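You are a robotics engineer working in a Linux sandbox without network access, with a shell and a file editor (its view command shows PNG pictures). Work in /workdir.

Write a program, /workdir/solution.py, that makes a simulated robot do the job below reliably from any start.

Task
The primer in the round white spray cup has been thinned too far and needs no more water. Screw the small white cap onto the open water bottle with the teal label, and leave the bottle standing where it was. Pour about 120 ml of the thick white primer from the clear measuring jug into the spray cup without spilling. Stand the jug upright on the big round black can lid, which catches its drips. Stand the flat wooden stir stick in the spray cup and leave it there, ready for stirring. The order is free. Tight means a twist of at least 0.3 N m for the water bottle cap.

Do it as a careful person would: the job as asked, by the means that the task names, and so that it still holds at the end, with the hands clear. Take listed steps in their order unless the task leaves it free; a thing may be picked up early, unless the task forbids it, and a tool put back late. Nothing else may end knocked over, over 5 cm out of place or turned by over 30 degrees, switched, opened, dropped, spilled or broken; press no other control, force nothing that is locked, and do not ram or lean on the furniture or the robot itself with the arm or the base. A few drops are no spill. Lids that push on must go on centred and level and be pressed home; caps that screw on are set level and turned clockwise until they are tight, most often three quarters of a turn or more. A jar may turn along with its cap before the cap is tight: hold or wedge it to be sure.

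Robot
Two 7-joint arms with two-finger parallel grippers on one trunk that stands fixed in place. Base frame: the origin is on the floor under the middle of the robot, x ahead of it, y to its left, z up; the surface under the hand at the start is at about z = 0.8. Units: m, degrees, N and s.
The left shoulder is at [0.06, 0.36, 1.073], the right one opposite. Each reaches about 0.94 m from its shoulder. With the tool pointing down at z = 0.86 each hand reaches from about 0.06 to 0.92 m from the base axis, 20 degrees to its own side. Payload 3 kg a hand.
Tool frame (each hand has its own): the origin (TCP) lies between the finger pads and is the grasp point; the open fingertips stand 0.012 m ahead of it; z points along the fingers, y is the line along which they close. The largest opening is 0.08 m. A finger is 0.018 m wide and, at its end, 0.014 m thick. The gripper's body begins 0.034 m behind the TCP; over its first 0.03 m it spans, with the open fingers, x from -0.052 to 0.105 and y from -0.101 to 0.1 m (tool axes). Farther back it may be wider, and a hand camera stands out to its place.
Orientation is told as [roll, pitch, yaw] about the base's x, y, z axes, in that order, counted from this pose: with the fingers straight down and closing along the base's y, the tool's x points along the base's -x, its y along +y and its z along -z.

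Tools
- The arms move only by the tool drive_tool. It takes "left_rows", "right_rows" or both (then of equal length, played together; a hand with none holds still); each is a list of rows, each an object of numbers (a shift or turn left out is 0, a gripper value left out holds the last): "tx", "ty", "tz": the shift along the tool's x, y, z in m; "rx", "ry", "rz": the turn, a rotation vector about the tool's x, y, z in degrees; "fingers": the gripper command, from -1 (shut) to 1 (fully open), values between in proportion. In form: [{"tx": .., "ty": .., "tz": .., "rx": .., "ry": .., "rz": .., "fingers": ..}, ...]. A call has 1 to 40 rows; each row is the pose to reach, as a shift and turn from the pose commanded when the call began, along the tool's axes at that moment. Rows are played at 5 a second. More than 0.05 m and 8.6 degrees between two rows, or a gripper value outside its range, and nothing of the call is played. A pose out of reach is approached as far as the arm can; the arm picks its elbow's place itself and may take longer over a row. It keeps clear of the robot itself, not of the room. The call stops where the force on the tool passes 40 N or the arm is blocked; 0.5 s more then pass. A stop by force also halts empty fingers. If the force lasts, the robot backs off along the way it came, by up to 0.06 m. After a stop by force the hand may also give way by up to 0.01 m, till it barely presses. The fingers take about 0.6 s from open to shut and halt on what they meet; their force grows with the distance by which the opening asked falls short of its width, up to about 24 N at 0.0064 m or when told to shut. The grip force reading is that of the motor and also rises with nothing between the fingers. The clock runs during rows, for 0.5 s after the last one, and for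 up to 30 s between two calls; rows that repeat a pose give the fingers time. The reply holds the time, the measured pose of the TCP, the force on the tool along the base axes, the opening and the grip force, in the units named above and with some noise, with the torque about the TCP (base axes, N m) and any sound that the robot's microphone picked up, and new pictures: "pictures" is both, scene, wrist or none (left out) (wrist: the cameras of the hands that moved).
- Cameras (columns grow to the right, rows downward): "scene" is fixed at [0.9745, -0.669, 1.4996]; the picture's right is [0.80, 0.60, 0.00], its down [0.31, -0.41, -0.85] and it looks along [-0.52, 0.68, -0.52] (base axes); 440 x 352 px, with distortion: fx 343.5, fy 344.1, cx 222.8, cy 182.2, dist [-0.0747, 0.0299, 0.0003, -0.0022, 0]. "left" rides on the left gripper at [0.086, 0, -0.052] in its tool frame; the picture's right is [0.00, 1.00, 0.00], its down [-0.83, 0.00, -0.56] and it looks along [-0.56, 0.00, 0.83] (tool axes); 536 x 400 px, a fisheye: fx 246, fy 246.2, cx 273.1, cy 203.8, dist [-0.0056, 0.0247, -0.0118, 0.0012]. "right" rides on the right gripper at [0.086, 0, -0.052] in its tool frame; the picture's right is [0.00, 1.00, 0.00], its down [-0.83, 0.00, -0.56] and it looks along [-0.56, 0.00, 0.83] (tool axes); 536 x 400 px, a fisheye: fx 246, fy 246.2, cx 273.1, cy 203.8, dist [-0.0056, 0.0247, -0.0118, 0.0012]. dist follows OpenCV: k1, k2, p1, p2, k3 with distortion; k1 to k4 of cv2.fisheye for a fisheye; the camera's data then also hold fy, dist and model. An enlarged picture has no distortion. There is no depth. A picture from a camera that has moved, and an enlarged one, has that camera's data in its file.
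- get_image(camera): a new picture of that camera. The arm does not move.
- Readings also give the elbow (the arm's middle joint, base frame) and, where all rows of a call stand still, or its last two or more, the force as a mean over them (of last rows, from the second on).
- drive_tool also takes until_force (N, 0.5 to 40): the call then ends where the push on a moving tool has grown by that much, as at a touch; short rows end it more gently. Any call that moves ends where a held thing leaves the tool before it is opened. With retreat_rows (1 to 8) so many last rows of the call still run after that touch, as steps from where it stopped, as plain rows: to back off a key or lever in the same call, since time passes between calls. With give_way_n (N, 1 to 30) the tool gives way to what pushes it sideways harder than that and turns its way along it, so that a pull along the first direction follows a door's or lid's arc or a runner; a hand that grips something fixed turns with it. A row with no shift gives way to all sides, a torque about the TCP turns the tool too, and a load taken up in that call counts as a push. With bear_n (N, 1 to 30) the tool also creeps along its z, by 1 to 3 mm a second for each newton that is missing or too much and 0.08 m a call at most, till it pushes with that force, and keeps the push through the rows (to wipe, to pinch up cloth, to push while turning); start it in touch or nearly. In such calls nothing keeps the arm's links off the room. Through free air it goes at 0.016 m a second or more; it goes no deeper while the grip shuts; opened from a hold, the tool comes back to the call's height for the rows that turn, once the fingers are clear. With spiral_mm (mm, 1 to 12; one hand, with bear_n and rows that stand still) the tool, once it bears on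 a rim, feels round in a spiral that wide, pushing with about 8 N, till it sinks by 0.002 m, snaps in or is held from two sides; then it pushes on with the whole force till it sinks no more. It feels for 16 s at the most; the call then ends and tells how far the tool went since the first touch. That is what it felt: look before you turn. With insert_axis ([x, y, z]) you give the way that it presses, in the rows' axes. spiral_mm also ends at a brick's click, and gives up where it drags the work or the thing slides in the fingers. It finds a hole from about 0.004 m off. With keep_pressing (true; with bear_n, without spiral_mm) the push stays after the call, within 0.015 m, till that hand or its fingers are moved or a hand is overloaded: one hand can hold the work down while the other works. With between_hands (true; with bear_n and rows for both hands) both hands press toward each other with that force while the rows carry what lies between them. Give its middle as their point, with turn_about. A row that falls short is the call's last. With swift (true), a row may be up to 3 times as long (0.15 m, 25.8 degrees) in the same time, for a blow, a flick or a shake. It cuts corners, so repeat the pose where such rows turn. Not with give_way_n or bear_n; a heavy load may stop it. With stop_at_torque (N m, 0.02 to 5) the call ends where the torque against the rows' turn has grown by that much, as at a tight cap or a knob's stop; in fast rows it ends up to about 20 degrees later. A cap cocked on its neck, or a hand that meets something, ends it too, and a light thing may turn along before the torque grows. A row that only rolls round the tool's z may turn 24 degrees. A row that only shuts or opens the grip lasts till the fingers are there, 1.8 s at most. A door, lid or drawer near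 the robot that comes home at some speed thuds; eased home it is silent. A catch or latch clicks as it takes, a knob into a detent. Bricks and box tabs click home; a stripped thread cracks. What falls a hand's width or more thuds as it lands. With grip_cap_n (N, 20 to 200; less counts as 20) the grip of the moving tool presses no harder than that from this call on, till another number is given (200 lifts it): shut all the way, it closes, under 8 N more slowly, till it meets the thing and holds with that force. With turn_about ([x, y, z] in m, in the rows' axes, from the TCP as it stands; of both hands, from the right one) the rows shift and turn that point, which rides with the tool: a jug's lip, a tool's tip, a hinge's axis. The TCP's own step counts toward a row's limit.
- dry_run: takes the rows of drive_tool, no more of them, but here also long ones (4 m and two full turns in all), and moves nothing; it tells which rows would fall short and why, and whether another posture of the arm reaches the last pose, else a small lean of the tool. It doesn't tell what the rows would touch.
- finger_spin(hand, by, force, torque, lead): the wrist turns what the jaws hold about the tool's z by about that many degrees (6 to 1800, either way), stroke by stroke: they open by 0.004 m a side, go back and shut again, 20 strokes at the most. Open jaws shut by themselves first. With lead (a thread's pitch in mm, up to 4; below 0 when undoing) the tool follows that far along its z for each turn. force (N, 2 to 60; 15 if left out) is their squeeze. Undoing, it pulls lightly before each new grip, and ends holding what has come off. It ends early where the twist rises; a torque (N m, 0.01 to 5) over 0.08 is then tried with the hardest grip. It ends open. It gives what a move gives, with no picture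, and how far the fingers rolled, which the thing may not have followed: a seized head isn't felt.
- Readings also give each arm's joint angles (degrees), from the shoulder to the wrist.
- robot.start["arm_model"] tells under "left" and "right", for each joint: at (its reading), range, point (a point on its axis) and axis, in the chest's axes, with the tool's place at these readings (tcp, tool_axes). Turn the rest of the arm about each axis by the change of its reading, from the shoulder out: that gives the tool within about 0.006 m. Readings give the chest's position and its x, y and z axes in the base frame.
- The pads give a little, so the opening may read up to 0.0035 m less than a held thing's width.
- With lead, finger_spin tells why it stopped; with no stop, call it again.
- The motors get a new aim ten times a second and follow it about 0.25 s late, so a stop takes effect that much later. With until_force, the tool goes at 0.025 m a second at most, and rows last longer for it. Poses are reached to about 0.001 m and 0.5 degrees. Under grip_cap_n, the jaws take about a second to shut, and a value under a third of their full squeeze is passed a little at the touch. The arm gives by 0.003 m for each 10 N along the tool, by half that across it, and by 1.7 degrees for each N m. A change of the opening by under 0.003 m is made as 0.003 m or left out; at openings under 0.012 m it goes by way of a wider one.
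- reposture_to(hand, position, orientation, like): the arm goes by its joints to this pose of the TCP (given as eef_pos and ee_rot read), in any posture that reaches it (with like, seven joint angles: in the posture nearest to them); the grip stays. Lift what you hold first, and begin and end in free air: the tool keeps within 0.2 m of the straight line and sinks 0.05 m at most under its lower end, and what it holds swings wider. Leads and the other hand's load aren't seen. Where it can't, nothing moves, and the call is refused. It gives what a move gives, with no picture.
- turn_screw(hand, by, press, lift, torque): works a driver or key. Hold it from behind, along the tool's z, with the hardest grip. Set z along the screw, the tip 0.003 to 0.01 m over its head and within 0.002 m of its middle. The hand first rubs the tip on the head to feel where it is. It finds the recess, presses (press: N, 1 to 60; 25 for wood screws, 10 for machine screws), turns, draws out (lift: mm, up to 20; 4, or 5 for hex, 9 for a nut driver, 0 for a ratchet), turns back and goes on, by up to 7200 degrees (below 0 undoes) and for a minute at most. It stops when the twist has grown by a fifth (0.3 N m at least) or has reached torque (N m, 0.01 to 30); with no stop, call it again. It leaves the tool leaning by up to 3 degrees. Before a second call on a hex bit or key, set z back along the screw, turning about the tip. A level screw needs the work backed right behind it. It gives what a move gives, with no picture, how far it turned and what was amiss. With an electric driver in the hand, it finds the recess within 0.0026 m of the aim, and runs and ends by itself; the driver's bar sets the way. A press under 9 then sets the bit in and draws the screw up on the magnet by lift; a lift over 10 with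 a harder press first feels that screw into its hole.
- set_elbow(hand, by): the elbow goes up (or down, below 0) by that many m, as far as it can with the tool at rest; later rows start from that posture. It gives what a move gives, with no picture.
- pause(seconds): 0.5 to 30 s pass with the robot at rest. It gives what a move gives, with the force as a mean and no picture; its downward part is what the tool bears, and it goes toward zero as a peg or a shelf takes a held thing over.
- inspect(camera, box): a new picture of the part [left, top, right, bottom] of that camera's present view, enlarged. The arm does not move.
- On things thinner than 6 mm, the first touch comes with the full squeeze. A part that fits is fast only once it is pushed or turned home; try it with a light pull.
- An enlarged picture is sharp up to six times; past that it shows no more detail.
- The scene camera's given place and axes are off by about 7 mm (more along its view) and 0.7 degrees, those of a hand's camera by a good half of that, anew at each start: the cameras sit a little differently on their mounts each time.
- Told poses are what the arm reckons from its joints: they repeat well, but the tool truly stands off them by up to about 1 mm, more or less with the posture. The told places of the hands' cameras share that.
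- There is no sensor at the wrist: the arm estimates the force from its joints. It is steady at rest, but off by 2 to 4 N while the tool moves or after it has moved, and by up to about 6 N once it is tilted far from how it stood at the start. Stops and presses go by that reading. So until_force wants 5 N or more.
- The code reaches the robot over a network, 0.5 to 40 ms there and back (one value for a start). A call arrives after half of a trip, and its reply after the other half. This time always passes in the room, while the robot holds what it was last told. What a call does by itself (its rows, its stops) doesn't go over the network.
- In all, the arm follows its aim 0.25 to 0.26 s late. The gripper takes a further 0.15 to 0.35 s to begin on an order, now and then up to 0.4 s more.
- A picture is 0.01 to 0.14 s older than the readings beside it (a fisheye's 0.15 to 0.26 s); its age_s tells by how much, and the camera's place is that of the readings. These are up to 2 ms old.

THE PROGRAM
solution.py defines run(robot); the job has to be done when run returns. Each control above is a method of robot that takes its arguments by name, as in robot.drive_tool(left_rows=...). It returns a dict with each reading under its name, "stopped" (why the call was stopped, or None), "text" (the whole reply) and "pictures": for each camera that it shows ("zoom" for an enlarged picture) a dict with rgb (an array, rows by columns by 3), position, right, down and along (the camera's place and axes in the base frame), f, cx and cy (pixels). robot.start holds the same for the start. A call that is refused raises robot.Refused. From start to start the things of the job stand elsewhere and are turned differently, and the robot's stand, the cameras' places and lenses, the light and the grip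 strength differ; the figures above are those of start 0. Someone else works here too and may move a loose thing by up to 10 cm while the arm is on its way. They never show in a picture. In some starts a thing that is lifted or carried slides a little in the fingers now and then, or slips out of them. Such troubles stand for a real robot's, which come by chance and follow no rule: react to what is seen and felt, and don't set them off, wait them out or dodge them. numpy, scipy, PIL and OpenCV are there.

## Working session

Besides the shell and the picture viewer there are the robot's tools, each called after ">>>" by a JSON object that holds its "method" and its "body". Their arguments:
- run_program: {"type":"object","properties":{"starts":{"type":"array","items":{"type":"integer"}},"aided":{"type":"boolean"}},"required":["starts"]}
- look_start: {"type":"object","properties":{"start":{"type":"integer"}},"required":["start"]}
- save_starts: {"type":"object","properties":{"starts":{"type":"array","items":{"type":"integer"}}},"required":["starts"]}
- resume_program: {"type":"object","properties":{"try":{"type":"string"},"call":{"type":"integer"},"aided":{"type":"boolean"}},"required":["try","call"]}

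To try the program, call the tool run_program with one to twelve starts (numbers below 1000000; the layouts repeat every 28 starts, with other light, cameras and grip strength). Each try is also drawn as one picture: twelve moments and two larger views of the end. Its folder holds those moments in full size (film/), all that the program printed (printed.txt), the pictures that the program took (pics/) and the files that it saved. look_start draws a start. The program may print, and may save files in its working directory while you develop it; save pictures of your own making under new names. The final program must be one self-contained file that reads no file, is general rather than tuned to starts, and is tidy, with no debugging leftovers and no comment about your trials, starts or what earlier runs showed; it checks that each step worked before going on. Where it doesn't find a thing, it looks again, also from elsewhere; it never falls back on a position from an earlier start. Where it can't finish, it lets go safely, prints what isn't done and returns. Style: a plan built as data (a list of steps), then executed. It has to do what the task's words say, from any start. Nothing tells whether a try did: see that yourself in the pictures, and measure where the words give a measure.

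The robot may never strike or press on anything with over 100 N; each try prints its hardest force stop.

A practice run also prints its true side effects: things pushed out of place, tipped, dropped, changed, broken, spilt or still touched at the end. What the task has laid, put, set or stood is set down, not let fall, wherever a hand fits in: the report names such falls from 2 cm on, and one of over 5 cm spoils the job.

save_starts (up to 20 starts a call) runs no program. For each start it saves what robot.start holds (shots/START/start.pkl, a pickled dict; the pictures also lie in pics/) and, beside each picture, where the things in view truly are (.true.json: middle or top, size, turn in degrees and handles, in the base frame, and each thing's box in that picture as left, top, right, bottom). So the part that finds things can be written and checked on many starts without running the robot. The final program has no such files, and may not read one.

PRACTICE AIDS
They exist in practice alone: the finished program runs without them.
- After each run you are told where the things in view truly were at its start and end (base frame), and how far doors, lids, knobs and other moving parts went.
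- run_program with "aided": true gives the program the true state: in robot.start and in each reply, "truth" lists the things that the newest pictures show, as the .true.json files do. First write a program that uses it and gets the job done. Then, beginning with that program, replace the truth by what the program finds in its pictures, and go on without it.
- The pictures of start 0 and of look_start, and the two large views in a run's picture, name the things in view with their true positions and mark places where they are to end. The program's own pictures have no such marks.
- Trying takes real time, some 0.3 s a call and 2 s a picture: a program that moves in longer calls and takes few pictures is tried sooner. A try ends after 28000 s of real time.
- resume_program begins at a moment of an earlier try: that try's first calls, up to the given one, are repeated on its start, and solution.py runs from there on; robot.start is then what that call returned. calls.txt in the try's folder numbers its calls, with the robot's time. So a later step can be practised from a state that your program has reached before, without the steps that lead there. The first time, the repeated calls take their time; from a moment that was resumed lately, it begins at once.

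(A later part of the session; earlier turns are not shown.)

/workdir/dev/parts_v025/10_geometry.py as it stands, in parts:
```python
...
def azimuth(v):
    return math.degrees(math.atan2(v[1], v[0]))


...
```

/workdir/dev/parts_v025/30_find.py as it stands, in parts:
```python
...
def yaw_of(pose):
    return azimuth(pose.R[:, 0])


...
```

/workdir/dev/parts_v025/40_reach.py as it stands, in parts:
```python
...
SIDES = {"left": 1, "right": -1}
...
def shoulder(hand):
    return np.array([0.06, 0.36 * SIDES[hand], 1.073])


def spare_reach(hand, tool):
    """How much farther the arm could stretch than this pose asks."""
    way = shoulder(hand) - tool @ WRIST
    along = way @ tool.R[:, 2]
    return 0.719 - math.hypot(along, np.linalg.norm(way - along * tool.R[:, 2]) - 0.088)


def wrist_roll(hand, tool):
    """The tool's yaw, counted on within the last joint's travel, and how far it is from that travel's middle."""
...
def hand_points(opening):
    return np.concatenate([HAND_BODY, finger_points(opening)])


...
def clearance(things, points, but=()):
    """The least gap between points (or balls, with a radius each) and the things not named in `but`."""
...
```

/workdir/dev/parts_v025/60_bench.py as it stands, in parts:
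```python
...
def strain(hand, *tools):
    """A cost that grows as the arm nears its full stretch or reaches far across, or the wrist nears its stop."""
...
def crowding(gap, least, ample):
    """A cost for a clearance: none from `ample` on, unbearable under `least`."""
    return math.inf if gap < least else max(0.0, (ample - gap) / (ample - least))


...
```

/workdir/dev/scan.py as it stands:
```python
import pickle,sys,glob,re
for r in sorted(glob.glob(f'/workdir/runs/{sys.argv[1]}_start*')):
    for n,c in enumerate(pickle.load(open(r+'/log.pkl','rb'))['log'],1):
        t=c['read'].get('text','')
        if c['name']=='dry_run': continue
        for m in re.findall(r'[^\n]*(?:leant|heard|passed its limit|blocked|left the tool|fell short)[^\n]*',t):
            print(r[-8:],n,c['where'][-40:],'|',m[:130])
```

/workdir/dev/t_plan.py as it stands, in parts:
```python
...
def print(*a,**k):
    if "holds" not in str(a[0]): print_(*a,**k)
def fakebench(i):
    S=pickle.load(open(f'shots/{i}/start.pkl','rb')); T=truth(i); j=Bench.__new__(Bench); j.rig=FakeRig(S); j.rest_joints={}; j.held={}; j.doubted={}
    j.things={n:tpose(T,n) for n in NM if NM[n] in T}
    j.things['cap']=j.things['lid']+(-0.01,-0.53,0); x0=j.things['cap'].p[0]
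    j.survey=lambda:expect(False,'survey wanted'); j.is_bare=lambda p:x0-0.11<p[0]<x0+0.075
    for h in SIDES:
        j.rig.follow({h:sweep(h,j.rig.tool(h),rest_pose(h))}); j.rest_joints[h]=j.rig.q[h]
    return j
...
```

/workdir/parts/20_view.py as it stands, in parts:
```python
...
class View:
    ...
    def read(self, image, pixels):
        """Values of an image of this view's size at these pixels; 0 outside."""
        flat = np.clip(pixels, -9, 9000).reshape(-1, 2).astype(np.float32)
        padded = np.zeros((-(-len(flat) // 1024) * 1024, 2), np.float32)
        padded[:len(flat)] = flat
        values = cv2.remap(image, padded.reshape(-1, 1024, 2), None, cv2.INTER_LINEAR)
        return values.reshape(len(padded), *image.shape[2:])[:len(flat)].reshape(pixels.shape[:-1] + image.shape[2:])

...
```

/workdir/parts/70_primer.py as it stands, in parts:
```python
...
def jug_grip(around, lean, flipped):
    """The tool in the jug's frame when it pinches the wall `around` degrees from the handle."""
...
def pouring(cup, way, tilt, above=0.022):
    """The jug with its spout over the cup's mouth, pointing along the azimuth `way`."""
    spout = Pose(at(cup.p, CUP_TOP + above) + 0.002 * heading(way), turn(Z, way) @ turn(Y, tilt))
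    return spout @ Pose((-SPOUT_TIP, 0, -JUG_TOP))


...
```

```bash
cd /workdir; python dev/scan.py 027 2>&1 | cut -c1-260 | head -60; cat dev/t_pour2.py; cat dev/t_slide.py
```

```text
start140 99 hold_bottle | stopped in row 3 (left hand): the held thing left the tool; the commanded pose is now the measured one
start153 146 stand_stick | heard: thud, thud
start153 146 stand_stick | stopped in row 23 (right hand): the held thing left the tool; the commanded pose is now the measured one
start156 21 take_jug | heard: thud
start156 21 take_jug | stopped in row 6 (right hand): the held thing left the tool; the commanded pose is now the measured one
exec(open('/workdir/dev/load.py').read())
import re
def tool_of(r,h): return Pose(r[h+'_eef_pos'],Rotation.from_euler('xyz',r[h+'_ee_rot'],degrees=True).as_matrix()@DOWN)
if __name__=='__main__':
 for run in sorted(sum([glob.glob('runs/'+a+'*') for a in sys.argv[1:]],[])):
    D=pickle.load(open(run+'/log.pkl','rb')); L=D['log']
    lv=[float(x) for x in re.findall(r'full \d+ left (\d+)',open(run+'/log.txt').read())]
    k=0
    for i,c in enumerate(L):
        if c["name"]=="pause" and c["args"]["seconds"]>=10 and k+1<len(lv):
            d=[x for x in D['views'] if x['n']>i and x['held']][0]; hand=list(d['held'])[0]; _,gp,gR=d['held'][hand]
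            d0=[x for x in D['views'] if x['n']<i and 'jug' in x['things']][-1]; grip=Pose(*d0['things']['jug']).inverse()@Pose(gp,gR)
            jug=tool_of(c['read'],hand)@grip.inverse(); tilt=np.degrees(np.arccos(jug.R[2,2]))
            side=np.degrees(np.arcsin(jug.R[2,1]))
            low=([c2 for c2 in L[i:] if c2["where"].endswith("stand_jug/lower")]+[c])[0]
            jl=tool_of(low['read'],hand)@grip.inverse()
            print(run[5:].replace('start',''),hand[0],'around %3.0f lean %3.0f flip %d'%(wrap(azimuth(grip.p)-180),np.degrees(np.arcsin(grip.R[2,0])),grip.R[0,1]>0),'tilt %.2f'%tilt,
               '%.0f -> %.0f = %3.0f'%(lv[k],lv[k+1],lv[k]-lv[k+1]),'overtilt %5.2f'%(tilt_keeping(lv[k+1])-tilt),'sag %.2f'%sag(grip,lv[k+1]),'F %.1f'%c['read'][hand+'_grasp_force'],c['read'][hand+'_width'],'down %.1f'%(1000*(jl.p[2]-LID_TOP)),'T',c['read'][hand+'_ft_torque']); k+=1
import pickle,sys,glob,numpy as np
for d in sorted(sum((glob.glob('runs/%s_*'%b) for b in sys.argv[1:]),[])):
    try: L=pickle.load(open(d+'/log.pkl','rb'))['log']
    except Exception as e: continue
    z0=None;out=[]
    for i,c in enumerate(L):
        w=c['where'];r=c['read']
        if c['name']!='drive_tool': continue
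        h='left' if 'left_rows' in c['args'] else 'right'
        if w=='take_jug/take':
            seq=locals().get('seq',[]); 
            if r[h+'_width']<0.01 and z0 is None: z0=r[h+'_eef_pos'][2]; t0=r['clock']; w0=r[h+'_width']; F=r[h+'_grasp_force']
        if z0 and w in('stand_jug/lower','clear_hands/put_down/lower'):
            base=0.008 if w.startswith('stand') and (len(out)==0 or not onlid) else 0
            onlid=w.startswith('stand')
            out.append('%s slide %.1f (%.0fs w%.1f->%.1f F%.0f)'%(h[0],1000*(r[h+'_eef_pos'][2]-z0-base),r['clock']-t0,1000*w0,1000*r[h+'_width'],F)); z0=None
    print(d[5:],*out,sep=' | ')
```

View /workdir/runs/027_start154/film.png

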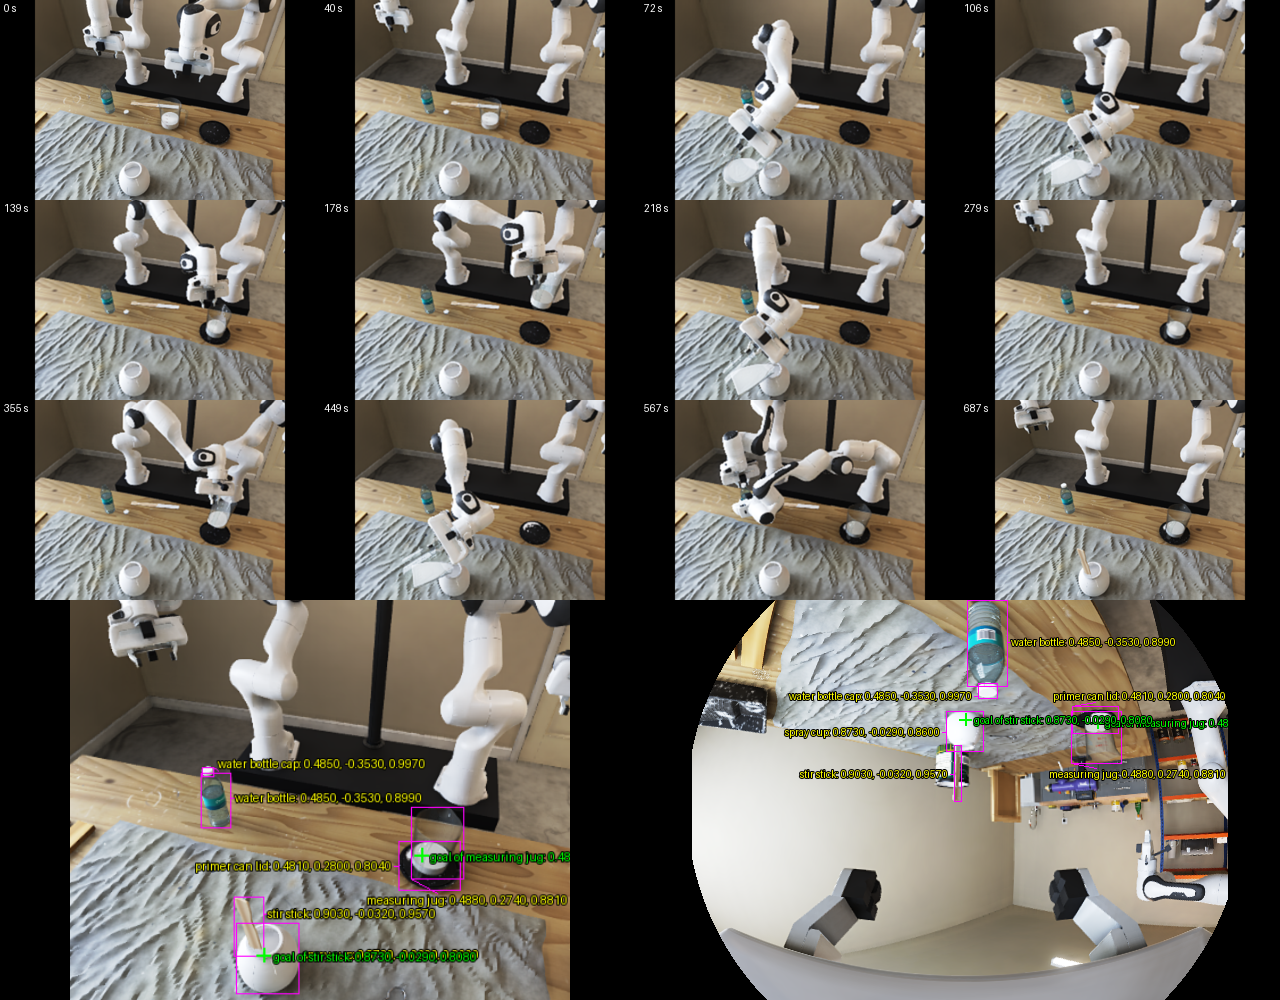

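```bash
cd /workdir; python dev/t_pour2.py 027 025 020 017 2>&1 | cut -c1-200; python dev/t_slide.py 027
```

```text
017_102 r around  26 lean  -0 flip 1 tilt 68.03 336 -> 233 = 103 overtilt -0.38 sag 0.83 F 37.9 0.003 down 4.3 T [0.22, -0.27, 0.4]
017_102 r around -26 lean  -0 flip 1 tilt 67.85 233 -> 218 =  15 overtilt  0.61 sag 0.78 F 38.1 0.0046 down 1.3 T [0.23, -0.13, 0.51]
017_105 l around -36 lean -22 flip 1 tilt 69.39 316 -> 204 = 112 overtilt -0.16 sag 0.29 F 38.8 0.0032 down 1.6 T [0.17, 0.11, -0.01]
017_85 r around -26 lean  -0 flip 0 tilt 64.50 400 -> 274 = 126 overtilt  1.02 sag 0.98 F 21.0 0.004 down 1.8 T [-0.45, 0.13, -0.19]
017_87 l around  25 lean  -0 flip 0 tilt 69.51 312 -> 189 = 123 overtilt  0.56 sag 0.68 F 44.1 0.0037 down 6.2 T [0.31, -0.04, 0.01]
017_90 l around  26 lean -12 flip 0 tilt 65.13 393 -> 272 = 121 overtilt  0.50 sag 0.74 F 40.1 0.0042 down 6.3 T [0.18, 0.04, -0.34]
017_92 l around  26 lean  -0 flip 0 tilt 66.42 363 -> 247 = 116 overtilt  0.49 sag 0.89 F 31.8 0.0045 down 1.7 T [0.03, 0.17, 0.32]
017_93 l around -26 lean   0 flip 1 tilt 66.94 352 -> 248 = 104 overtilt -0.08 sag 0.89 F 24.2 0.0032 down 4.9 T [0.12, 0.3, -0.24]
017_93 l around -26 lean  -0 flip 1 tilt 67.12 248 -> 229 =  19 overtilt  0.74 sag 0.82 F 24.2 0.0029 down 5.6 T [0.08, 0.38, -0.19]
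017_94 l around -27 lean   0 flip 1 tilt 63.61 412 -> 290 = 122 overtilt  1.12 sag 1.04 F 35.5 0.0045 down 1.7 T [-0.03, 0.28, 0.12]
017_95 r around  26 lean  -0 flip 1 tilt 68.77 320 -> 208 = 112 overtilt  0.23 sag 0.75 F 45.4 0.0047 down 1.3 T [0.29, -0.01, -0.01]
017_96 l around -26 lean   0 flip 1 tilt 64.18 406 -> 275 = 131 overtilt  1.29 sag 0.99 F 44.0 0.0046 down 1.1 T [-0.06, 0.21, -0.02]
017_97 l around  26 lean -22 flip 0 tilt 65.20 381 -> 264 = 117 overtilt  0.84 sag 0.51 F 28.4 0.005 down 2.7 T [-0.03, 0.55, -0.2]
017_98 r around -36 lean -22 flip 1 tilt 65.95 383 -> 276 = 107 overtilt -0.52 sag 0.55 F 32.2 0.0035 down 2.4 T [0.43, 0.51, -0.29]
017_98 r around -36 lean -22 flip 1 tilt 65.68 276 -> 263 =  13 overtilt  0.41 sag 0.51 F 32.0 0.0031 down 25.6 T [0.49, 0.45, -0.28]
020_112 l around -35 lean  22 flip 0 tilt 68.99 323 -> 207 = 116 overtilt  0.07 sag 0.30 F 25.0 0.0029 down 1.9 T [-0.01, 0.16, -0.26]
020_113 r around -26 lean  -0 flip 0 tilt 70.36 296 -> 175 = 121 overtilt  0.52 sag 0.62 F 28.9 0.0045 down 1.1 T [0.19, -0.08, -0.09]
020_114 r around -26 lean -22 flip 1 tilt 67.81 344 -> 259 =  85 overtilt -1.52 sag 0.49 F 37.8 0.003 down 10.1 T [0.16, 0.35, -0.07]
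020_114 r around -26 lean -22 flip 1 tilt 67.68 259 -> 220 =  39 overtilt  0.67 sag 0.35 F 38.4 0.0044 down 5.9 T [0.07, 0.56, -0.3]
020_115 l around  26 lean  -0 flip 0 tilt 68.02 336 -> 221 = 115 overtilt  0.27 sag 0.79 F 33.9 0.0037 down 3.9 T [-0.17, -0.03, 0.26]
020_116 r around  26 lean  -0 flip 1 tilt 66.16 376 -> 239 = 137 overtilt  1.17 sag 0.85 F 41.0 0.0043 down 2.8 T [0.29, 0.24, -0.08]
020_117 l around -26 lean  -0 flip 0 tilt 69.77 312 -> 191 = 121 overtilt  0.19 sag 0.68 F 43.0 0.0043 down 1.4 T [-0.14, 0.14, -0.28]
020_118 l around -26 lean -12 flip 1 tilt 66.88 358 -> 256 = 102 overtilt -0.44 sag 0.68 F 24.9 0.0039 down 9.9 T [0.17, 0.02, 0.26]
020_118 l around -26 lean -12 flip 1 tilt 67.09 256 -> 228 =  28 overtilt  0.83 sag 0.58 F 25.0 0.0039 down 8.8 T [0.28, 0.16, 0.21]
020_119 r around  26 lean -12 flip 0 tilt 68.63 332 -> 206 = 126 overtilt  0.48 sag 0.50 F 22.7 0.0047 down 2.5 T [-0.6, 0.08, 0.02]
020_120 l around -26 lean   0 flip 0 tilt 63.83 412 -> 297 = 115 overtilt  0.55 sag 1.07 F 32.9 0.0044 down 10.3 T [-0.03, -0.16, 0.15]
020_121 l around -26 lean  -0 flip 1 tilt 65.81 374 -> 248 = 126 overtilt  1.05 sag 0.89 F 24.3 0.0042 down 1.5 T [0.18, 0.4, -0.43]
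020_122 l around -26 lean   0 flip 1 tilt 65.69 377 -> 291 =  86 overtilt -1.01 sag 1.05 F 22.7 0.0039 down 7.1 T [0.19, -0.01, -0.16]
020_122 l around  26 lean  -0 flip 0 tilt 65.83 291 -> 261 =  30 overtilt  0.36 sag 0.94 F 23.4 0.0042 down 3.9 T [0.4, -0.13, -0.22]
020_123 r around  26 lean  -0 flip 1 tilt 70.71 292 -> 182 = 110 overtilt -0.24 sag 0.65 F 25.8 0.0043 down 1.1 T [0.15, -0.05, -0.46]
025_124 l around -26 lean  -0 flip 1 tilt 69.10 318 -> 200 = 118 overtilt  0.35 sag 0.72 F 26.5 0.0043 down 1.3 T [0.03, 0.05, 0.23]
025_125 l around  26 lean -22 flip 0 tilt 70.39 299 -> 181 = 118 overtilt  0.15 sag 0.21 F 43.9 0.0047 down 3.0 T [0.13, -0.25, 0.21]
025_126 r around -36 lean -22 flip 1 tilt 70.59 298 -> 203 =  95 overtilt -1.31 sag 0.29 F 21.8 0.0033 down 1.8 T [0.04, 0.1, -0.19]
025_126 r around -36 lean -22 flip 1 tilt 70.59 203 -> 186 =  17 overtilt -0.34 sag 0.23 F 21.8 0.0031 down 0.4 T [0.28, 0.23, -0.32]
025_127 r around  29 lean   0 flip 1 tilt 37.80 407 -> 405 =   2 overtilt 21.56 sag 1.45 F 0.1 0.0799 down 402.0 T [0.04, -0.03, -0.18]
025_128 r around -26 lean -22 flip 1 tilt 64.22 410 -> 279 = 131 overtilt  1.06 sag 0.56 F 27.1 0.0048 down 4.2 T [0.02, 0.48, -0.08]
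025_129 l around  26 lean  -0 flip 0 tilt 65.02 386 -> 274 = 112 overtilt  0.50 sag 0.98 F 32.2 0.0037 down 4.5 T [0.15, -0.03, -0.07]
025_130 r around  26 lean  -0 flip 1 tilt 63.92 409 -> 292 = 117 overtilt  0.71 sag 1.05 F 44.2 0.003 down 4.0 T [0.11, 0.22, 0.39]
025_131 l around  26 lean  -0 flip 0 tilt 69.07 318 -> 200 = 118 overtilt  0.38 sag 0.72 F 39.1 0.0044 down 1.2 T [-0.35, 0.24, -0.41]
025_132 l around  26 lean   0 flip 0 tilt 65.67 376 -> 263 = 113 overtilt  0.42 sag 0.95 F 26.1 0.0034 down 6.8 T [0.46, 0.13, -0.03]
025_133 l around -36 lean -22 flip 1 tilt 66.49 367 -> 307 =  60 overtilt -2.60 sag 0.67 F 36.9 0.0031 down 20.0 T [0.14, -0.16, 0.15]
025_133 l around -35 lean -22 flip 1 tilt 66.58 307 -> 241 =  66 overtilt  0.65 sag 0.43 F 37.3 0.0031 down 0.4 T [-0.25, -0.11, 0.19]
025_134 l around -26 lean  -0 flip 0 tilt 66.54 358 -> 230 = 128 overtilt  1.27 sag 0.83 F 30.1 0.0046 down 1.3 T [-0.65, 0.19, -0.12]
025_135 l around  26 lean -11 flip 0 tilt 67.93 347 -> 223 = 124 overtilt  0.26 sag 0.57 F 29.0 0.0036 down 6.9 T [-0.01, -0.12, -0.05]
027_138 r around -51 lean  12 flip 0 tilt 68.49 332 -> 321 =  11 overtilt -5.27 sag 0.92 F 35.0 0.0038 down 16.0 T [0.05, -0.04, 0.4]
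027_138 r around -27 lean -22 flip 1 tilt 68.50 321 -> 221 = 100 overtilt -0.20 sag 0.35 F 35.1 0.0048 down 5.3 T [0.0, -0.37, 0.51]
027_139 l around  26 lean -22 flip 0 tilt 70.99 289 -> 175 = 114 overtilt -0.11 sag 0.19 F 26.3 0.005 down 12.1 T [0.02, 0.08, -0.41]
027_140 l around  26 lean  22 flip 1 tilt 67.10 351 -> 222 = 129 overtilt  1.14 sag 0.36 F 31.1 0.0049 down 1.6 T [-0.19, 0.36, 0.21]
027_141 l around  27 lean -12 flip 0 tilt 67.48 346 -> 207 = 139 overtilt  1.58 sag 0.50 F 41.8 0.004 down 3.7 T [0.02, 0.42, 0.32]
027_142 r around  26 lean -22 flip 0 tilt 66.44 373 -> 249 = 124 overtilt  0.37 sag 0.46 F 42.0 0.0046 down 4.6 T [0.18, -0.22, -0.03]
027_144 r around  26 lean   0 flip 1 tilt 69.59 307 -> 199 = 108 overtilt -0.08 sag 0.72 F 24.8 0.0044 down 1.1 T [-0.38, 0.54, 0.17]
027_153 l around -26 lean -22 flip 1 tilt 68.59 331 -> 213 = 118 overtilt  0.14 sag 0.32 F 24.7 0.0046 down 8.3 T [0.08, 0.31, -0.3]
027_154 r around -51 lean -22 flip 1 tilt 70.03 304 -> 288 =  16 overtilt -5.20 sag 0.59 F 26.0 0.0045 down 10.7 T [0.18, 0.53, 0.24]
027_154 r around -51 lean -22 flip 1 tilt 69.83 288 -> 240 =  48 overtilt -2.55 sag 0.42 F 25.7 0.0048 down 5.5 T [-0.05, 0.38, 0.29]
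027_154 r around -51 lean  22 flip 0 tilt 70.51 240 -> 199 =  41 overtilt -1.00 sag 0.28 F 26.3 0.0048 down 3.6 T [0.03, 0.34, 0.26]
027_154 r around -51 lean  22 flip 0 tilt 70.94 199 -> 187 =  12 overtilt -0.75 sag 0.24 F 25.6 0.0048 down 3.1 T [0.16, 0.6, 0.16]
027_155 l around -26 lean -22 flip 1 tilt 67.78 344 -> 214 = 130 overtilt  0.90 sag 0.32 F 31.0 0.0048 down 9.2 T [0.07, -0.01, 0.12]
027_156 r around -25 lean -22 flip 1 tilt 70.06 306 -> 305 =   1 overtilt -6.07 sag 0.66 F 21.8 0.0048 down 6.3 T [0.1, 0.16, 0.06]
027_161 l around -51 lean -22 flip 1 tilt 65.14 389 -> 386 =   3 overtilt -4.93 sag 0.95 F 25.4 0.0043 down 11.9 T [0.2, 0.15, -0.27]
027_161 l around -51 lean -22 flip 1 tilt 64.96 386 -> 379 =   7 overtilt -4.43 sag 0.92 F 25.2 0.0043 down 10.9 T [0.35, 0.31, -0.21]
027_161 l around -51 lean -22 flip 1 tilt 65.32 379 -> 437 = -58 overtilt -7.37 sag 1.13 F 24.9 0.0043 down 10.7 T [0.18, 0.11, -0.11]
027_164 l around  26 lean -22 flip 0 tilt 69.75 307 -> 186 = 121 overtilt  0.49 sag 0.24 F 35.7 0.0046 down 1.5 T [0.18, 0.66, -0.23]
027_start138 | r slide 16.4 (71s w4.1->2.9 F35) | r slide 5.1 (75s w5.0->4.8 F35)
027_start139 | l slide 11.9 (67s w5.0->3.6 F26)
027_start140 | l slide 1.2 (72s w5.0->4.9 F32)
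027_start141 | l slide 3.8 (72s w4.4->2.8 F42)
027_start142 | r slide 4.7 (79s w4.7->4.6 F42)
027_start144 | r slide 1.0 (76s w4.4->4.4 F25)
027_start153 | l slide 8.3 (74s w4.8->3.8 F25)
027_start154 | r slide 10.3 (72s w4.5->4.8 F26) | r slide 5.5 (71s w4.8->4.8 F26) | r slide 3.4 (71s w4.8->4.8 F26) | r slide 2.9 (71s w4.8->4.8 F26)
027_start155 | l slide 9.5 (71s w5.1->3.9 F31)
027_start156 | r slide 5.6 (215s w4.8->4.8 F22)
027_start161 | l slide 11.8 (67s w4.6->4.8 F25) | l slide 10.9 (67s w4.6->5.0 F26) | l slide 10.9 (69s w4.5->4.8 F25) | l slide -5.5 (90s w3.7->4.5 F25)
027_start164 | l slide 1.1 (74s w4.8->4.6 F36)
```

```bash
cd /workdir; cp -r parts dev/parts_v027; cat > dev/t_far.py <<'EOF'
exec(open('/workdir/dev/t_plan.py').read().split("if __name__")[1-1] if False else open('/workdir/dev/t_plan.py').read().rsplit("if __name__=='__main__':",1)[0])
for i in map(int,sys.argv[1:]):
    j=fakebench(i); cup=j.things['cup']; jug=j.things['jug']
    print(i,'cup',cup.p[:2].round(3),'jug',jug.p[:2].round(3),round(yaw_of(jug)),'bottle',j.things['bottle'].p[:2].round(3))
    for hand in SIDES:
        home=azimuth(shoulder(hand)-cup.p)
        for around,lean in itertools.product((26,-26),(0,12,-12,22,-22,30,-30)):
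            best=None
            for fl in (0,1):
                grip=jug_grip(around,lean,fl); grasp=jug@grip
                gc=strain(hand,grasp,grasp+0.23*Z)+crowding(clearance(j.things,grasp@hand_points(0.03),['jug']),0.006,0.03)
                for way in home+np.arange(-90,91,15):
                    P=[pouring(cup,way,45,0.19),pouring(cup,way,45,0.06),pouring(cup,way,52),pouring(cup,way,78)]
                    r=[spare_reach(hand,p@grip) for p in P]; ro=max(abs(wrist_roll(hand,p@grip)[1]) for p in P)
                    if ro<170 and gc<np.inf and (best is None or min(r[1:])>min(best[0][1:])): best=(r,way-home,fl,gc,ro)
            if best and min(best[0][1:])>-0.005: print('  ',hand[0],around,lean,'reach',(1000*np.array(best[0])).round(),'way %.0f flip %d graspcost %.1f roll %.0f'%best[1:])
EOF
python dev/t_far.py 14 21 26 0 2
```

```text
14 cup [ 0.871 -0.028] jug [0.481 0.026] -99 bottle [ 0.484 -0.353]
   l 26 22 reach [-21.   1.   9.  23.] way 75 flip 1 graspcost 0.0 roll 145
   l 26 -22 reach [-21.   1.   9.  23.] way 75 flip 0 graspcost 0.0 roll 41
   l 26 30 reach [-1. 18. 24. 38.] way 75 flip 1 graspcost 0.0 roll 151
   l 26 -30 reach [-1. 18. 24. 38.] way 75 flip 0 graspcost 0.0 roll 38
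   l -26 22 reach [-21.   1.   9.  23.] way -75 flip 0 graspcost 0.0 roll 131
   l -26 -22 reach [-21.   1.   9.  23.] way -75 flip 1 graspcost 0.3 roll 55
   l -26 30 reach [-1. 18. 24. 38.] way -75 flip 0 graspcost 0.0 roll 128
   l -26 -30 reach [-1. 18. 24. 38.] way -75 flip 1 graspcost 0.3 roll 61
   r 26 12 reach [-29.  -3.   6.  22.] way 75 flip 1 graspcost 0.0 roll 134
   r 26 -12 reach [-29.  -3.   6.  22.] way 75 flip 0 graspcost 0.0 roll 47
   r 26 22 reach [ 1. 24. 32. 46.] way 75 flip 1 graspcost 0.0 roll 131
   r 26 -22 reach [ 1. 24. 32. 46.] way 75 flip 0 graspcost 0.0 roll 55
   r 26 30 reach [21. 41. 47. 61.] way 75 flip 1 graspcost 0.0 roll 128
   r 26 -30 reach [21. 41. 47. 61.] way 75 flip 0 graspcost 0.0 roll 61
   r -26 12 reach [-29.  -3.   6.  22.] way -75 flip 0 graspcost 0.1 roll 137
   r -26 -12 reach [-29.  -3.   6.  22.] way -75 flip 1 graspcost 0.0 roll 44
   r -26 22 reach [ 1. 24. 32. 46.] way -75 flip 0 graspcost 0.1 roll 145
   r -26 -22 reach [ 1. 24. 32. 46.] way -75 flip 1 graspcost 0.0 roll 41
   r -26 30 reach [21. 41. 47. 61.] way -75 flip 0 graspcost 0.1 roll 151
   r -26 -30 reach [21. 41. 47. 61.] way -75 flip 1 graspcost 0.0 roll 38
21 cup [0.859 0.008] jug [0.575 0.046] 88 bottle [ 0.619 -0.373]
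   l 26 12 reach [-26.   0.  10.  25.] way 75 flip 1 graspcost 0.1 roll 137
   l 26 -12 reach [-26.   0.  10.  25.] way 75 flip 0 graspcost 0.1 roll 44
   l 26 22 reach [ 4. 27. 35. 49.] way 75 flip 1 graspcost 0.3 roll 145
   l 26 -22 reach [ 4. 27. 35. 49.] way 75 flip 0 graspcost 0.3 roll 41
   l 26 30 reach [25. 44. 50. 64.] way 75 flip 1 graspcost 0.5 roll 151
   l 26 -30 reach [25. 44. 50. 64.] way 75 flip 0 graspcost 0.5 roll 38
   l -26 12 reach [-26.   0.  10.  25.] way -75 flip 0 graspcost 0.2 roll 134
   l -26 -12 reach [-26.   0.  10.  25.] way -75 flip 1 graspcost 0.0 roll 47
   l -26 22 reach [ 4. 27. 35. 49.] way -75 flip 0 graspcost 0.2 roll 131
   l -26 -22 reach [ 4. 27. 35. 49.] way -75 flip 1 graspcost 0.0 roll 55
   l -26 30 reach [25. 44. 50. 64.] way -75 flip 0 graspcost 0.2 roll 128
   l -26 -30 reach [25. 44. 50. 64.] way -75 flip 1 graspcost 0.0 roll 61
   r 26 22 reach [-2. 21. 28. 43.] way 75 flip 1 graspcost 0.7 roll 131
   r 26 -22 reach [-2. 21. 28. 43.] way 75 flip 0 graspcost 0.8 roll 55
   r -26 22 reach [-2. 21. 28. 43.] way -75 flip 0 graspcost 0.0 roll 145
   r -26 -22 reach [-2. 21. 28. 43.] way -75 flip 1 graspcost 0.0 roll 41
   r -26 30 reach [18. 38. 44. 58.] way -75 flip 0 graspcost 0.0 roll 151
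   r -26 -30 reach [18. 38. 44. 58.] way -75 flip 1 graspcost 0.0 roll 38
26 cup [ 0.84  -0.143] jug [0.46 0.13] 90 bottle [ 0.426 -0.043]
   r 26 0 reach [-3. 27. 44. 82.] way 60 flip 0 graspcost 0.0 roll 57
   r 26 12 reach [35. 63. 73. 88.] way 75 flip 1 graspcost 0.0 roll 134
   r 26 -12 reach [35. 63. 73. 88.] way 75 flip 0 graspcost 0.1 roll 48
   r 26 22 reach [ 65.  90.  98. 112.] way 75 flip 1 graspcost 0.1 roll 130
   r 26 -22 reach [ 65.  90.  98. 112.] way 75 flip 0 graspcost 0.1 roll 55
   r 26 30 reach [ 86. 107. 114. 128.] way 75 flip 1 graspcost 0.5 roll 127
   r 26 -30 reach [ 86. 107. 114. 128.] way 75 flip 0 graspcost 0.5 roll 61
   r -26 22 reach [ 65.  90.  98. 112.] way -75 flip 0 graspcost 0.7 roll 145
   r -26 -22 reach [ 65.  90.  98. 112.] way -75 flip 1 graspcost 0.8 roll 40
   r -26 30 reach [ 86. 107. 114. 128.] way -75 flip 0 graspcost 0.5 roll 151
   r -26 -30 reach [ 86. 107. 114. 128.] way -75 flip 1 graspcost 0.6 roll 37
0 cup [0.852 0.028] jug [0.474 0.004] -93 bottle [ 0.386 -0.261]
   l 26 12 reach [-12.  15.  24.  39.] way 75 flip 1 graspcost 0.0 roll 137
   l 26 -12 reach [-12.  15.  24.  39.] way 75 flip 0 graspcost 0.0 roll 44
   l 26 22 reach [18. 41. 49. 63.] way 75 flip 1 graspcost 0.0 roll 145
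   l 26 -22 reach [18. 41. 49. 63.] way 75 flip 0 graspcost 0.0 roll 41
   l 26 30 reach [38. 58. 65. 78.] way 75 flip 1 graspcost 0.0 roll 151
   l 26 -30 reach [38. 58. 65. 78.] way 75 flip 0 graspcost 0.0 roll 38
   l -26 12 reach [-12.  15.  24.  39.] way -75 flip 0 graspcost 0.0 roll 134
   l -26 -12 reach [-12.  15.  24.  39.] way -75 flip 1 graspcost 0.2 roll 47
   l -26 22 reach [18. 41. 49. 63.] way -75 flip 0 graspcost 0.0 roll 131
   l -26 -22 reach [18. 41. 49. 63.] way -75 flip 1 graspcost 0.2 roll 55
   l -26 30 reach [38. 58. 65. 78.] way -75 flip 0 graspcost 0.0 roll 128
   l -26 -30 reach [38. 58. 65. 78.] way -75 flip 1 graspcost 0.2 roll 61
   r 26 22 reach [-4. 18. 26. 40.] way 75 flip 1 graspcost 0.0 roll 131
   r 26 -22 reach [-4. 18. 26. 40.] way 75 flip 0 graspcost 0.0 roll 55
   r 26 30 reach [16. 35. 41. 55.] way 75 flip 1 graspcost 0.0 roll 128
   r 26 -30 reach [16. 35. 41. 55.] way 75 flip 0 graspcost 0.0 roll 61
   r -26 22 reach [-4. 18. 26. 40.] way -75 flip 0 graspcost 0.1 roll 145
   r -26 -22 reach [-4. 18. 26. 40.] way -75 flip 1 graspcost 0.0 roll 41
   r -26 30 reach [16. 35. 41. 55.] way -75 flip 0 graspcost 0.1 roll 151
   r -26 -30 reach [16. 35. 41. 55.] way -75 flip 1 graspcost 0.0 roll 38
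2 cup [ 0.858 -0.129] jug [0.389 0.043] 94 bottle [ 0.395 -0.177]
   r 26 0 reach [-23.   6.  23.  61.] way 60 flip 0 graspcost 0.1 roll 57
   r 26 12 reach [14. 42. 52. 67.] way 75 flip 1 graspcost 0.0 roll 134
   r 26 -12 reach [14. 42. 52. 67.] way 75 flip 0 graspcost 0.1 roll 47
   r 26 22 reach [45. 69. 77. 91.] way 75 flip 1 graspcost 0.0 roll 131
   r 26 -22 reach [45. 69. 77. 91.] way 75 flip 0 graspcost 0.1 roll 55
   r 26 30 reach [ 66.  86.  93. 106.] way 75 flip 1 graspcost 0.0 roll 128
   r 26 -30 reach [ 66.  86.  93. 106.] way 75 flip 0 graspcost 0.1 roll 61
   r -26 0 reach [-23.   6.  23.  61.] way -60 flip 0 graspcost 0.0 roll 147
   r -26 12 reach [14. 42. 52. 67.] way -75 flip 0 graspcost 0.0 roll 137
   r -26 -12 reach [14. 42. 52. 67.] way -75 flip 1 graspcost 0.1 roll 44
   r -26 22 reach [45. 69. 77. 91.] way -75 flip 0 graspcost 0.0 roll 145
   r -26 -22 reach [45. 69. 77. 91.] way -75 flip 1 graspcost 0.1 roll 41
   r -26 30 reach [ 66.  86.  93. 106.] way -75 flip 0 graspcost 0.0 roll 151
   r -26 -30 reach [ 66.  86.  93. 106.] way -75 flip 1 graspcost 0.1 roll 38
```

```bash
cd /workdir; cat parts/45_liquid.py; sed -n 1,97p parts/10_geometry.py; grep -n "def fit_primer" -A48 parts/30_find.py; grep -n "def fit_spout" -A25 parts/30_find.py
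```

```text
# ----------------------------------------------------------------------------- primer in the jug

JUG_FLOOR = 0.003
LIP = 0.0578            # how far from the jug's axis the primer runs over


def millilitres(level):
    """What the upright jug holds up to this height."""
    low, high = bore(JUG_FLOOR), bore(level)
    return 1e6 * math.pi * (level - JUG_FLOOR) * (low * low + low * high + high * high) / 3


def kept_at(tilt):
    """What stays in the jug (ml) when it is tilted this far toward its spout."""
    heights = np.linspace(JUG_FLOOR, JUG_TOP, 300)
    radius = bore(heights)
    shore = np.clip((LIP - (JUG_TOP - heights) / math.tan(math.radians(tilt))) / radius, -1, 1)
    wet = radius ** 2 * (np.arccos(shore) - shore * np.sqrt(1 - shore ** 2))
    return 1e6 * wet.mean() * (JUG_TOP - JUG_FLOOR)


def tilt_keeping(volume):
    tilts = np.arange(88.0, 20.0, -0.5)
    return float(np.interp(volume, [kept_at(tilt) for tilt in tilts], tilts))
import contextlib
import heapq
import itertools
import math
from collections import namedtuple

import cv2
import numpy as np
from scipy import ndimage, optimize
from scipy.spatial.transform import Rotation

# ----------------------------------------------------------------------------- geometry

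X, Y, Z = np.eye(3)
DOWN = np.diag([-1.0, 1.0, -1.0])       # the tool's axes with the fingers straight down
BENCH = 0.80


class Trouble(Exception):
    """A step did not work out; the message says what was seen or felt."""


def expect(condition, otherwise):
    if not condition:
        raise Trouble(otherwise)


def unit(v):
    v = np.asarray(v, float)
    return v / np.linalg.norm(v, axis=-1, keepdims=True)


def turn(axis, degrees):
    return Rotation.from_rotvec(unit(axis) * math.radians(degrees)).as_matrix()


def heading(degrees):
    """Level unit vectors for one or many azimuths."""
    a = np.radians(degrees)
    return np.stack([np.cos(a), np.sin(a), np.zeros_like(a)], -1)


def azimuth(v):
    return math.degrees(math.atan2(v[1], v[0]))


def wrap(degrees):
    return (degrees + 180.0) % 360.0 - 180.0


def at(place, z):
    return np.array([place[0], place[1], z], float)


def apart(a, b):
    """The level distance between two places."""
    return math.hypot(a[0] - b[0], a[1] - b[1])


class Pose:
    """A rigid frame: its origin p and its axes as the columns of R."""

    def __init__(self, p=(0, 0, 0), R=np.eye(3)):
        self.p, self.R = np.asarray(p, float), np.asarray(R, float)

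    def __matmul__(self, other):
        if isinstance(other, Pose):
            return Pose(self.p + self.R @ other.p, self.R @ other.R)
        return np.asarray(other, float) @ self.R.T + self.p

    def __add__(self, shift):
        return Pose(self.p + shift, self.R)

    def inverse(self):
        return Pose(-self.R.T @ self.p, self.R.T)

    def nudged(self, step):
        """This frame after a shift (m) and a turn (rad) along its own axes."""
        return self @ Pose(step[:3], Rotation.from_rotvec(step[3:]).as_matrix())

    def turn_to(self, other):
        """The rotation vector (degrees, own axes) that leads to the other frame."""
        return Rotation.from_matrix(self.R.T @ other.R).as_rotvec(degrees=True)

    def gap(self, other):
        """Distance (m) and angle (degrees) to the other frame."""
        return np.linalg.norm(other.p - self.p), np.linalg.norm(self.turn_to(other))

    def toward(self, other, share):
        part = Rotation.from_rotvec(self.turn_to(other) * share, degrees=True).as_matrix()
        return Pose(self.p + (other.p - self.p) * share, self.R @ part)


def tool_axes(yaw, lean=0.0):
    """Fingers down, leaning `lean` degrees toward the azimuth `yaw`, with the camera behind them."""
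    return turn(Z, yaw) @ turn(Y, -lean) @ DOWN

321:def fit_primer(view, guess):
322-    """The jug's foot and the primer's height in it, from a view straight down into the jug."""
323-    def surface(_, p):
324-        return circle((p[0], p[1], guess.p[2] + p[2]), bore(p[2]), 180)
325-
326-    tries = [snap([view], surface, (*guess.p[:2], level), (0.02, 0.02, 0.05), (24, 12, 6, 3, 2))
327-             for level in (0.025, 0.05, 0.075)]
328-    fit, share = max(tries, key=lambda t: t[1])
329-    return at(fit, guess.p[2]), fit[2], share
330-
331-
332-SPOUT_EDGE = densify([(0.051, -0.0325, JUG_TOP), (0.06, -0.021, JUG_TOP), (0.068, -0.01, JUG_TOP), (SPOUT_TIP, 0, JUG_TOP),
333-                      (0.068, 0.01, JUG_TOP), (0.06, 0.021, JUG_TOP), (0.051, 0.0325, JUG_TOP)], 0.002)[:-32]
334-HANDLE_EDGE = densify([(-0.064, 0.0105, 0.134), (-0.09, 0.0105, 0.132), (-0.099, 0, 0.128), (-0.09, -0.0105, 0.132),
335-                       (-0.064, -0.0105, 0.134)], 0.002)[:-10]
336-
337-
338-def fit_spout(view, foot):
339-    """The azimuth of the jug's spout, by the faint edges of spout and handle, and by how much it beats others."""
340-    yaws = np.arange(0, 360, 1.0)
341-    frames = Rotation.from_euler("z", yaws[:, None], degrees=True).as_matrix()
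342-    reach = max(1.0, view.focal[0] / 350)
343-    scores = 0.0
344-    for edge in (SPOUT_EDGE, HANDLE_EDGE):
345-        inside, outside, seen, _ = edge_steps(view, foot + np.einsum("aij,nj->ani", frames, edge), reach, closed=False)
346-        contrast = np.tanh(np.abs(inside - outside).mean(-1) / 0.07)
347-        scores = scores + (contrast * seen).sum(-1) / (seen.sum(-1) + 10)
348-    scores = ndimage.gaussian_filter1d(scores, 1.0, mode="wrap")
349-    best = yaws[scores.argmax()]
350-    return best, scores.max() - scores[np.abs(wrap(yaws - best)) > 25].max()
351-
352-
353-def fit_neck(view, guess, squeeze=X):
354-    """The bottle's foot, by the dark ring of its open neck seen from above; a grip along `squeeze` makes it oval."""
355-    def ring(centre, radius, oval, count):
356-        spokes = circle((0, 0, 0), radius, count)
357-        return np.asarray(centre)[..., None, :] + spokes * (1 + oval / 2) - 1.5 * oval * np.outer(spokes @ squeeze, squeeze)
358-
359-    centres = grid(*around(guess.p, 0.013), 0.0005, BOTTLE_TOP).reshape(-1, 3)
360-    tries = []
361-    for oval in (0, 0.04, 0.08, 0.12):
362-        inside, line, outside = (np.log(view.read(view.pale, view.project(ring(centres, r, oval, 24))) + 15)
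363-                                 for r in (0.0104, 0.0121, 0.0138))
364-        dark = (np.tanh((inside - line) / 0.2) + np.tanh((outside - line) / 0.2)).mean(-1)
365-        tries.append((dark.max(), (*centres[dark.argmax(), :2], 0.0114, oval)))
366-    fit, share = snap([view], lambda v, p: ring(at(p, BOTTLE_TOP), p[2], p[3], 90), max(tries)[1],
367-                      (0.002, 0.002, 0.0004, 0.04), (8, 6, 4, 2))
368-    return Pose(at(fit, BENCH)), share
369-
338:def fit_spout(view, foot):
339-    """The azimuth of the jug's spout, by the faint edges of spout and handle, and by how much it beats others."""
340-    yaws = np.arange(0, 360, 1.0)
341-    frames = Rotation.from_euler("z", yaws[:, None], degrees=True).as_matrix()
342-    reach = max(1.0, view.focal[0] / 350)
343-    scores = 0.0
344-    for edge in (SPOUT_EDGE, HANDLE_EDGE):
345-        inside, outside, seen, _ = edge_steps(view, foot + np.einsum("aij,nj->ani", frames, edge), reach, closed=False)
346-        contrast = np.tanh(np.abs(inside - outside).mean(-1) / 0.07)
347-        scores = scores + (contrast * seen).sum(-1) / (seen.sum(-1) + 10)
348-    scores = ndimage.gaussian_filter1d(scores, 1.0, mode="wrap")
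349-    best = yaws[scores.argmax()]
350-    return best, scores.max() - scores[np.abs(wrap(yaws - best)) > 25].max()
351-
352-
353-def fit_neck(view, guess, squeeze=X):
354-    """The bottle's foot, by the dark ring of its open neck seen from above; a grip along `squeeze` makes it oval."""
355-    def ring(centre, radius, oval, count):
356-        spokes = circle((0, 0, 0), radius, count)
357-        return np.asarray(centre)[..., None, :] + spokes * (1 + oval / 2) - 1.5 * oval * np.outer(spokes @ squeeze, squeeze)
358-
359-    centres = grid(*around(guess.p, 0.013), 0.0005, BOTTLE_TOP).reshape(-1, 3)
360-    tries = []
361-    for oval in (0, 0.04, 0.08, 0.12):
362-        inside, line, outside = (np.log(view.read(view.pale, view.project(ring(centres, r, oval, 24))) + 15)
363-                                 for r in (0.0104, 0.0121, 0.0138))
```

```bash
cd /workdir; cat dev/hooks.py | head -70; grep -n -E "full|Trouble|not where|slid" runs/027_start161/log.txt | cut -c1-200 | head -30; ls runs/027_start161/pics | head -80 | tr '\n' ' '
```

```text
# ---- dev hooks: log calls, truth and pictures
import pickle as _pk, sys as _sys, time as _time
np.set_printoptions(precision=4, suppress=True, linewidth=200)
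_NM={'cup':'spray cup','jug':'measuring jug','cap':'water bottle cap','lid':'primer can lid','bottle':'water bottle','can':'primer can','stick':'stir stick'}
_T={}; _LOG=[]; _VIEWS=[]; _TXT=[]; _OBJ={}
def _tpose(n):
    t=_T.get(_NM.get(n))
    if t is None: return None
    c=at(t['centre'],0.8)
    if n=='jug': return Pose(c-0.0145*heading(t['yaw']),turn(Z,t['yaw']+180))
    if n=='stick': return Pose(c+0.1525*heading(t['yaw']),turn(Z,t['yaw']+180))
    return Pose(c)
def _stack():
    f=_sys._getframe(2); out=[]
    while f is not None:
        if isinstance(f.f_locals.get('self'),(Bench,Primer,Cap,Stick)) and len(f.f_code.co_name)>1 and not f.f_code.co_name.startswith(('_','<')): out.append(f.f_code.co_name)
        f=f.f_back
    return '/'.join(out[::-1])
def say(*a): _TXT.append(' '.join(str(x) for x in a))
_print=print
def print(*a): _print(*a); say('PRINT',*a)
_call=Rig.call
def _logged(self,name,**a):
    t0=_time.time(); r=_call(self,name,**a); dt=_time.time()-t0; where=_stack(); s=self.state; n=len(_LOG)+1
    held={x.name:h for h,x in _OBJ['bench'].held.items()} if hasattr(_OBJ.get('bench'),'held') else {}; notes=[]
    for t in r.get('truth') or []:
        k=[k for k,v in _NM.items() if v==t['name']]; old=_T.get(t['name'])
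        if k and old and k[0] not in held and (np.linalg.norm(np.subtract(old['centre'],t['centre']))>0.004 or abs(wrap(old['yaw']-t['yaw']))>8):
            notes.append('  MOVED %s %s y%s -> %s y%s t%s'%(k[0],old['centre'],old['yaw'],t['centre'],t['yaw'],t['tilt']))
        if k and k[0] in held and k[0]!='bottle' and name=='drive_tool':
            notes.append('  inhand %s %s t%s'%(k[0],np.round(1000*(self.tool(held[k[0]]).inverse()@np.array(t['centre']))).astype(int),t['tilt']))
        _T[t['name']]=dict(t)
    _LOG.append(dict(name=name,where=where,args={k:(v if 'rows' not in k else len(v)) for k,v in a.items()},truth={k:dict(v) for k,v in _T.items()},fresh=[t['name'] for t in r.get('truth') or []],
        read={k:v for k,v in r.items() if k not in('pictures','truth')}))
    hs=[h for h in SIDES if h+'_rows' in a or a.get('hand')==h]
    if name=='dry_run':
        if any('fall short' in k for k in r): say(n,where,'DRY FAIL',r['text'][:160].replace('\n',' '))
    elif hs:
        h=hs[0]; say(n,'%.0fs'%s['clock'],where,h[0],np.array(s[h+'_eef_pos']),'w',s[h+'_width'],'F',s[h+'_ft_force'],'q',np.round(s[h+'_joint angles']).astype(int),('STOP '+r['stopped'][:110]) if r['stopped'] else '',('HEARD %s'%r['heard']) if r.get('heard') else '')
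        if name=='finger_spin': say('   ',{k:v for k,v in r.items() if not k.startswith(('left_','right_','chest','text','truth','pictures'))},r['left_grasp_force'])
    for x in notes: say(x)
    return r
Rig.call=_logged
_view=Rig.view
def _kept(self,hand,picture):
    v=_view(self,hand,picture)
    _VIEWS.append(dict(n=len(_LOG),where=_stack(),hand=hand,pic={k:(cv2.imencode('.png',x)[1] if k=='rgb' else x) for k,x in picture.items()},tool=(v.tool.p,v.tool.R),width=v.opening,truth={k:dict(t) for k,t in _T.items()},
        things={k:(p.p,p.R) for k,p in _OBJ['bench'].things.items()},held={h:(x.name,x.grasp.p,x.grasp.R) for h,x in _OBJ['bench'].held.items()}))
    return v
Rig.view=_kept
def _report(cls,name):
    f=getattr(cls,name)
    def g(self,*a,**k):
        r=f(self,*a,**k); o=[]
        for n,p in _OBJ['bench'].things.items():
            t=_tpose(n)
            if name=='survey' or (n in name and name!='examine_bottle') or (n,name)==('bottle','examine_neck'):
                o.append(('%s %+.1f,%+.1f'%(n,*(1000*(p.p-t.p)[:2]))+(' %+.1fdeg'%wrap(yaw_of(p)-yaw_of(t)) if n in('jug','stick') else '')) if t else '%s %s'%(n,p.p[:2].round(3)))
        say('  =',name,*o,('full %.0f left %.0f poured %.0f'%(self.full,self.left,self.full-self.left) if 'jug' in name else '')); return r
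    setattr(cls,name,g)
for _c in (Bench,Primer,Cap,Stick):
    for _n in [n for n in vars(_c) if n.startswith(('examine','survey'))]: _report(_c,_n)
_init=Bench.__init__
def _keep(self,robot):
    _OBJ['bench']=self; _init(self,robot)
    for t in robot.start.get('truth') or []: _T[t['name']]=dict(t)
Bench.__init__=_keep
_run=run
12:  = examine_jug jug [0.573 0.047] full 389 left 389 poured 0
51:  = examine_jug jug [0.57  0.287] full 389 left 386 poured 3
89:PRINT pour about 120 ml of primer into the spray cup: the jug is not where it was
107:  = examine_jug jug [0.575 0.278] full 389 left 379 poured 11
147:  = examine_jug jug [0.576 0.283] full 389 left 437 poured -47
166:PRINT pour about 120 ml of primer into the spray cup: the jug slid in the fingers and was set down again
185:  = examine_jug jug [0.615 0.435] full 389 left 351 poured 39
190:  = examine_jug jug [0.615 0.435] full 389 left 347 poured 42
214:PRINT stand the jug on the can lid: the jug is not where it was
232:  = examine_jug jug [0.58  0.281] full 389 left 359 poured 31
000_left.json 000_left.png 000_right.json 000_right.png 000_scene.json 000_scene.png 001_left.json 001_left.png 001_right.json 001_right.png 002_left.json 002_left.png 002_right.json 002_right.png 003_left.json 003_left.png 003_right.json 003_right.png 005_left.json 005_left.png 005_right.json 005_right.png 011_zoom.json 011_zoom.png 014_zoom.json 014_zoom.png 019_left.json 019_left.png 025_left.json 025_left.png 027_left.json 027_left.png 031_zoom.json 031_zoom.png 035_zoom.json 035_zoom.png 053_zoom.json 053_zoom.png 066_zoom.json 066_zoom.png 069_zoom.json 069_zoom.png 075_left.json 075_left.png 081_left.json 081_left.png 083_left.json 083_left.png 087_zoom.json 087_zoom.png 090_zoom.json 090_zoom.png 106_zoom.json 106_zoom.png 118_zoom.json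 118_zoom.png 126_left.json 126_left.png 126_right.json 126_right.png 127_left.json 127_left.png 127_right.json 127_right.png 128_left.json 128_left.png 128_right.json 128_right.png 130_left.json 130_left.png 130_right.json 130_right.png 135_zoom.json 135_zoom.png 137_zoom.json 137_zoom.png 141_left.json 141_left.png 147_left.json 147_left.png 
```

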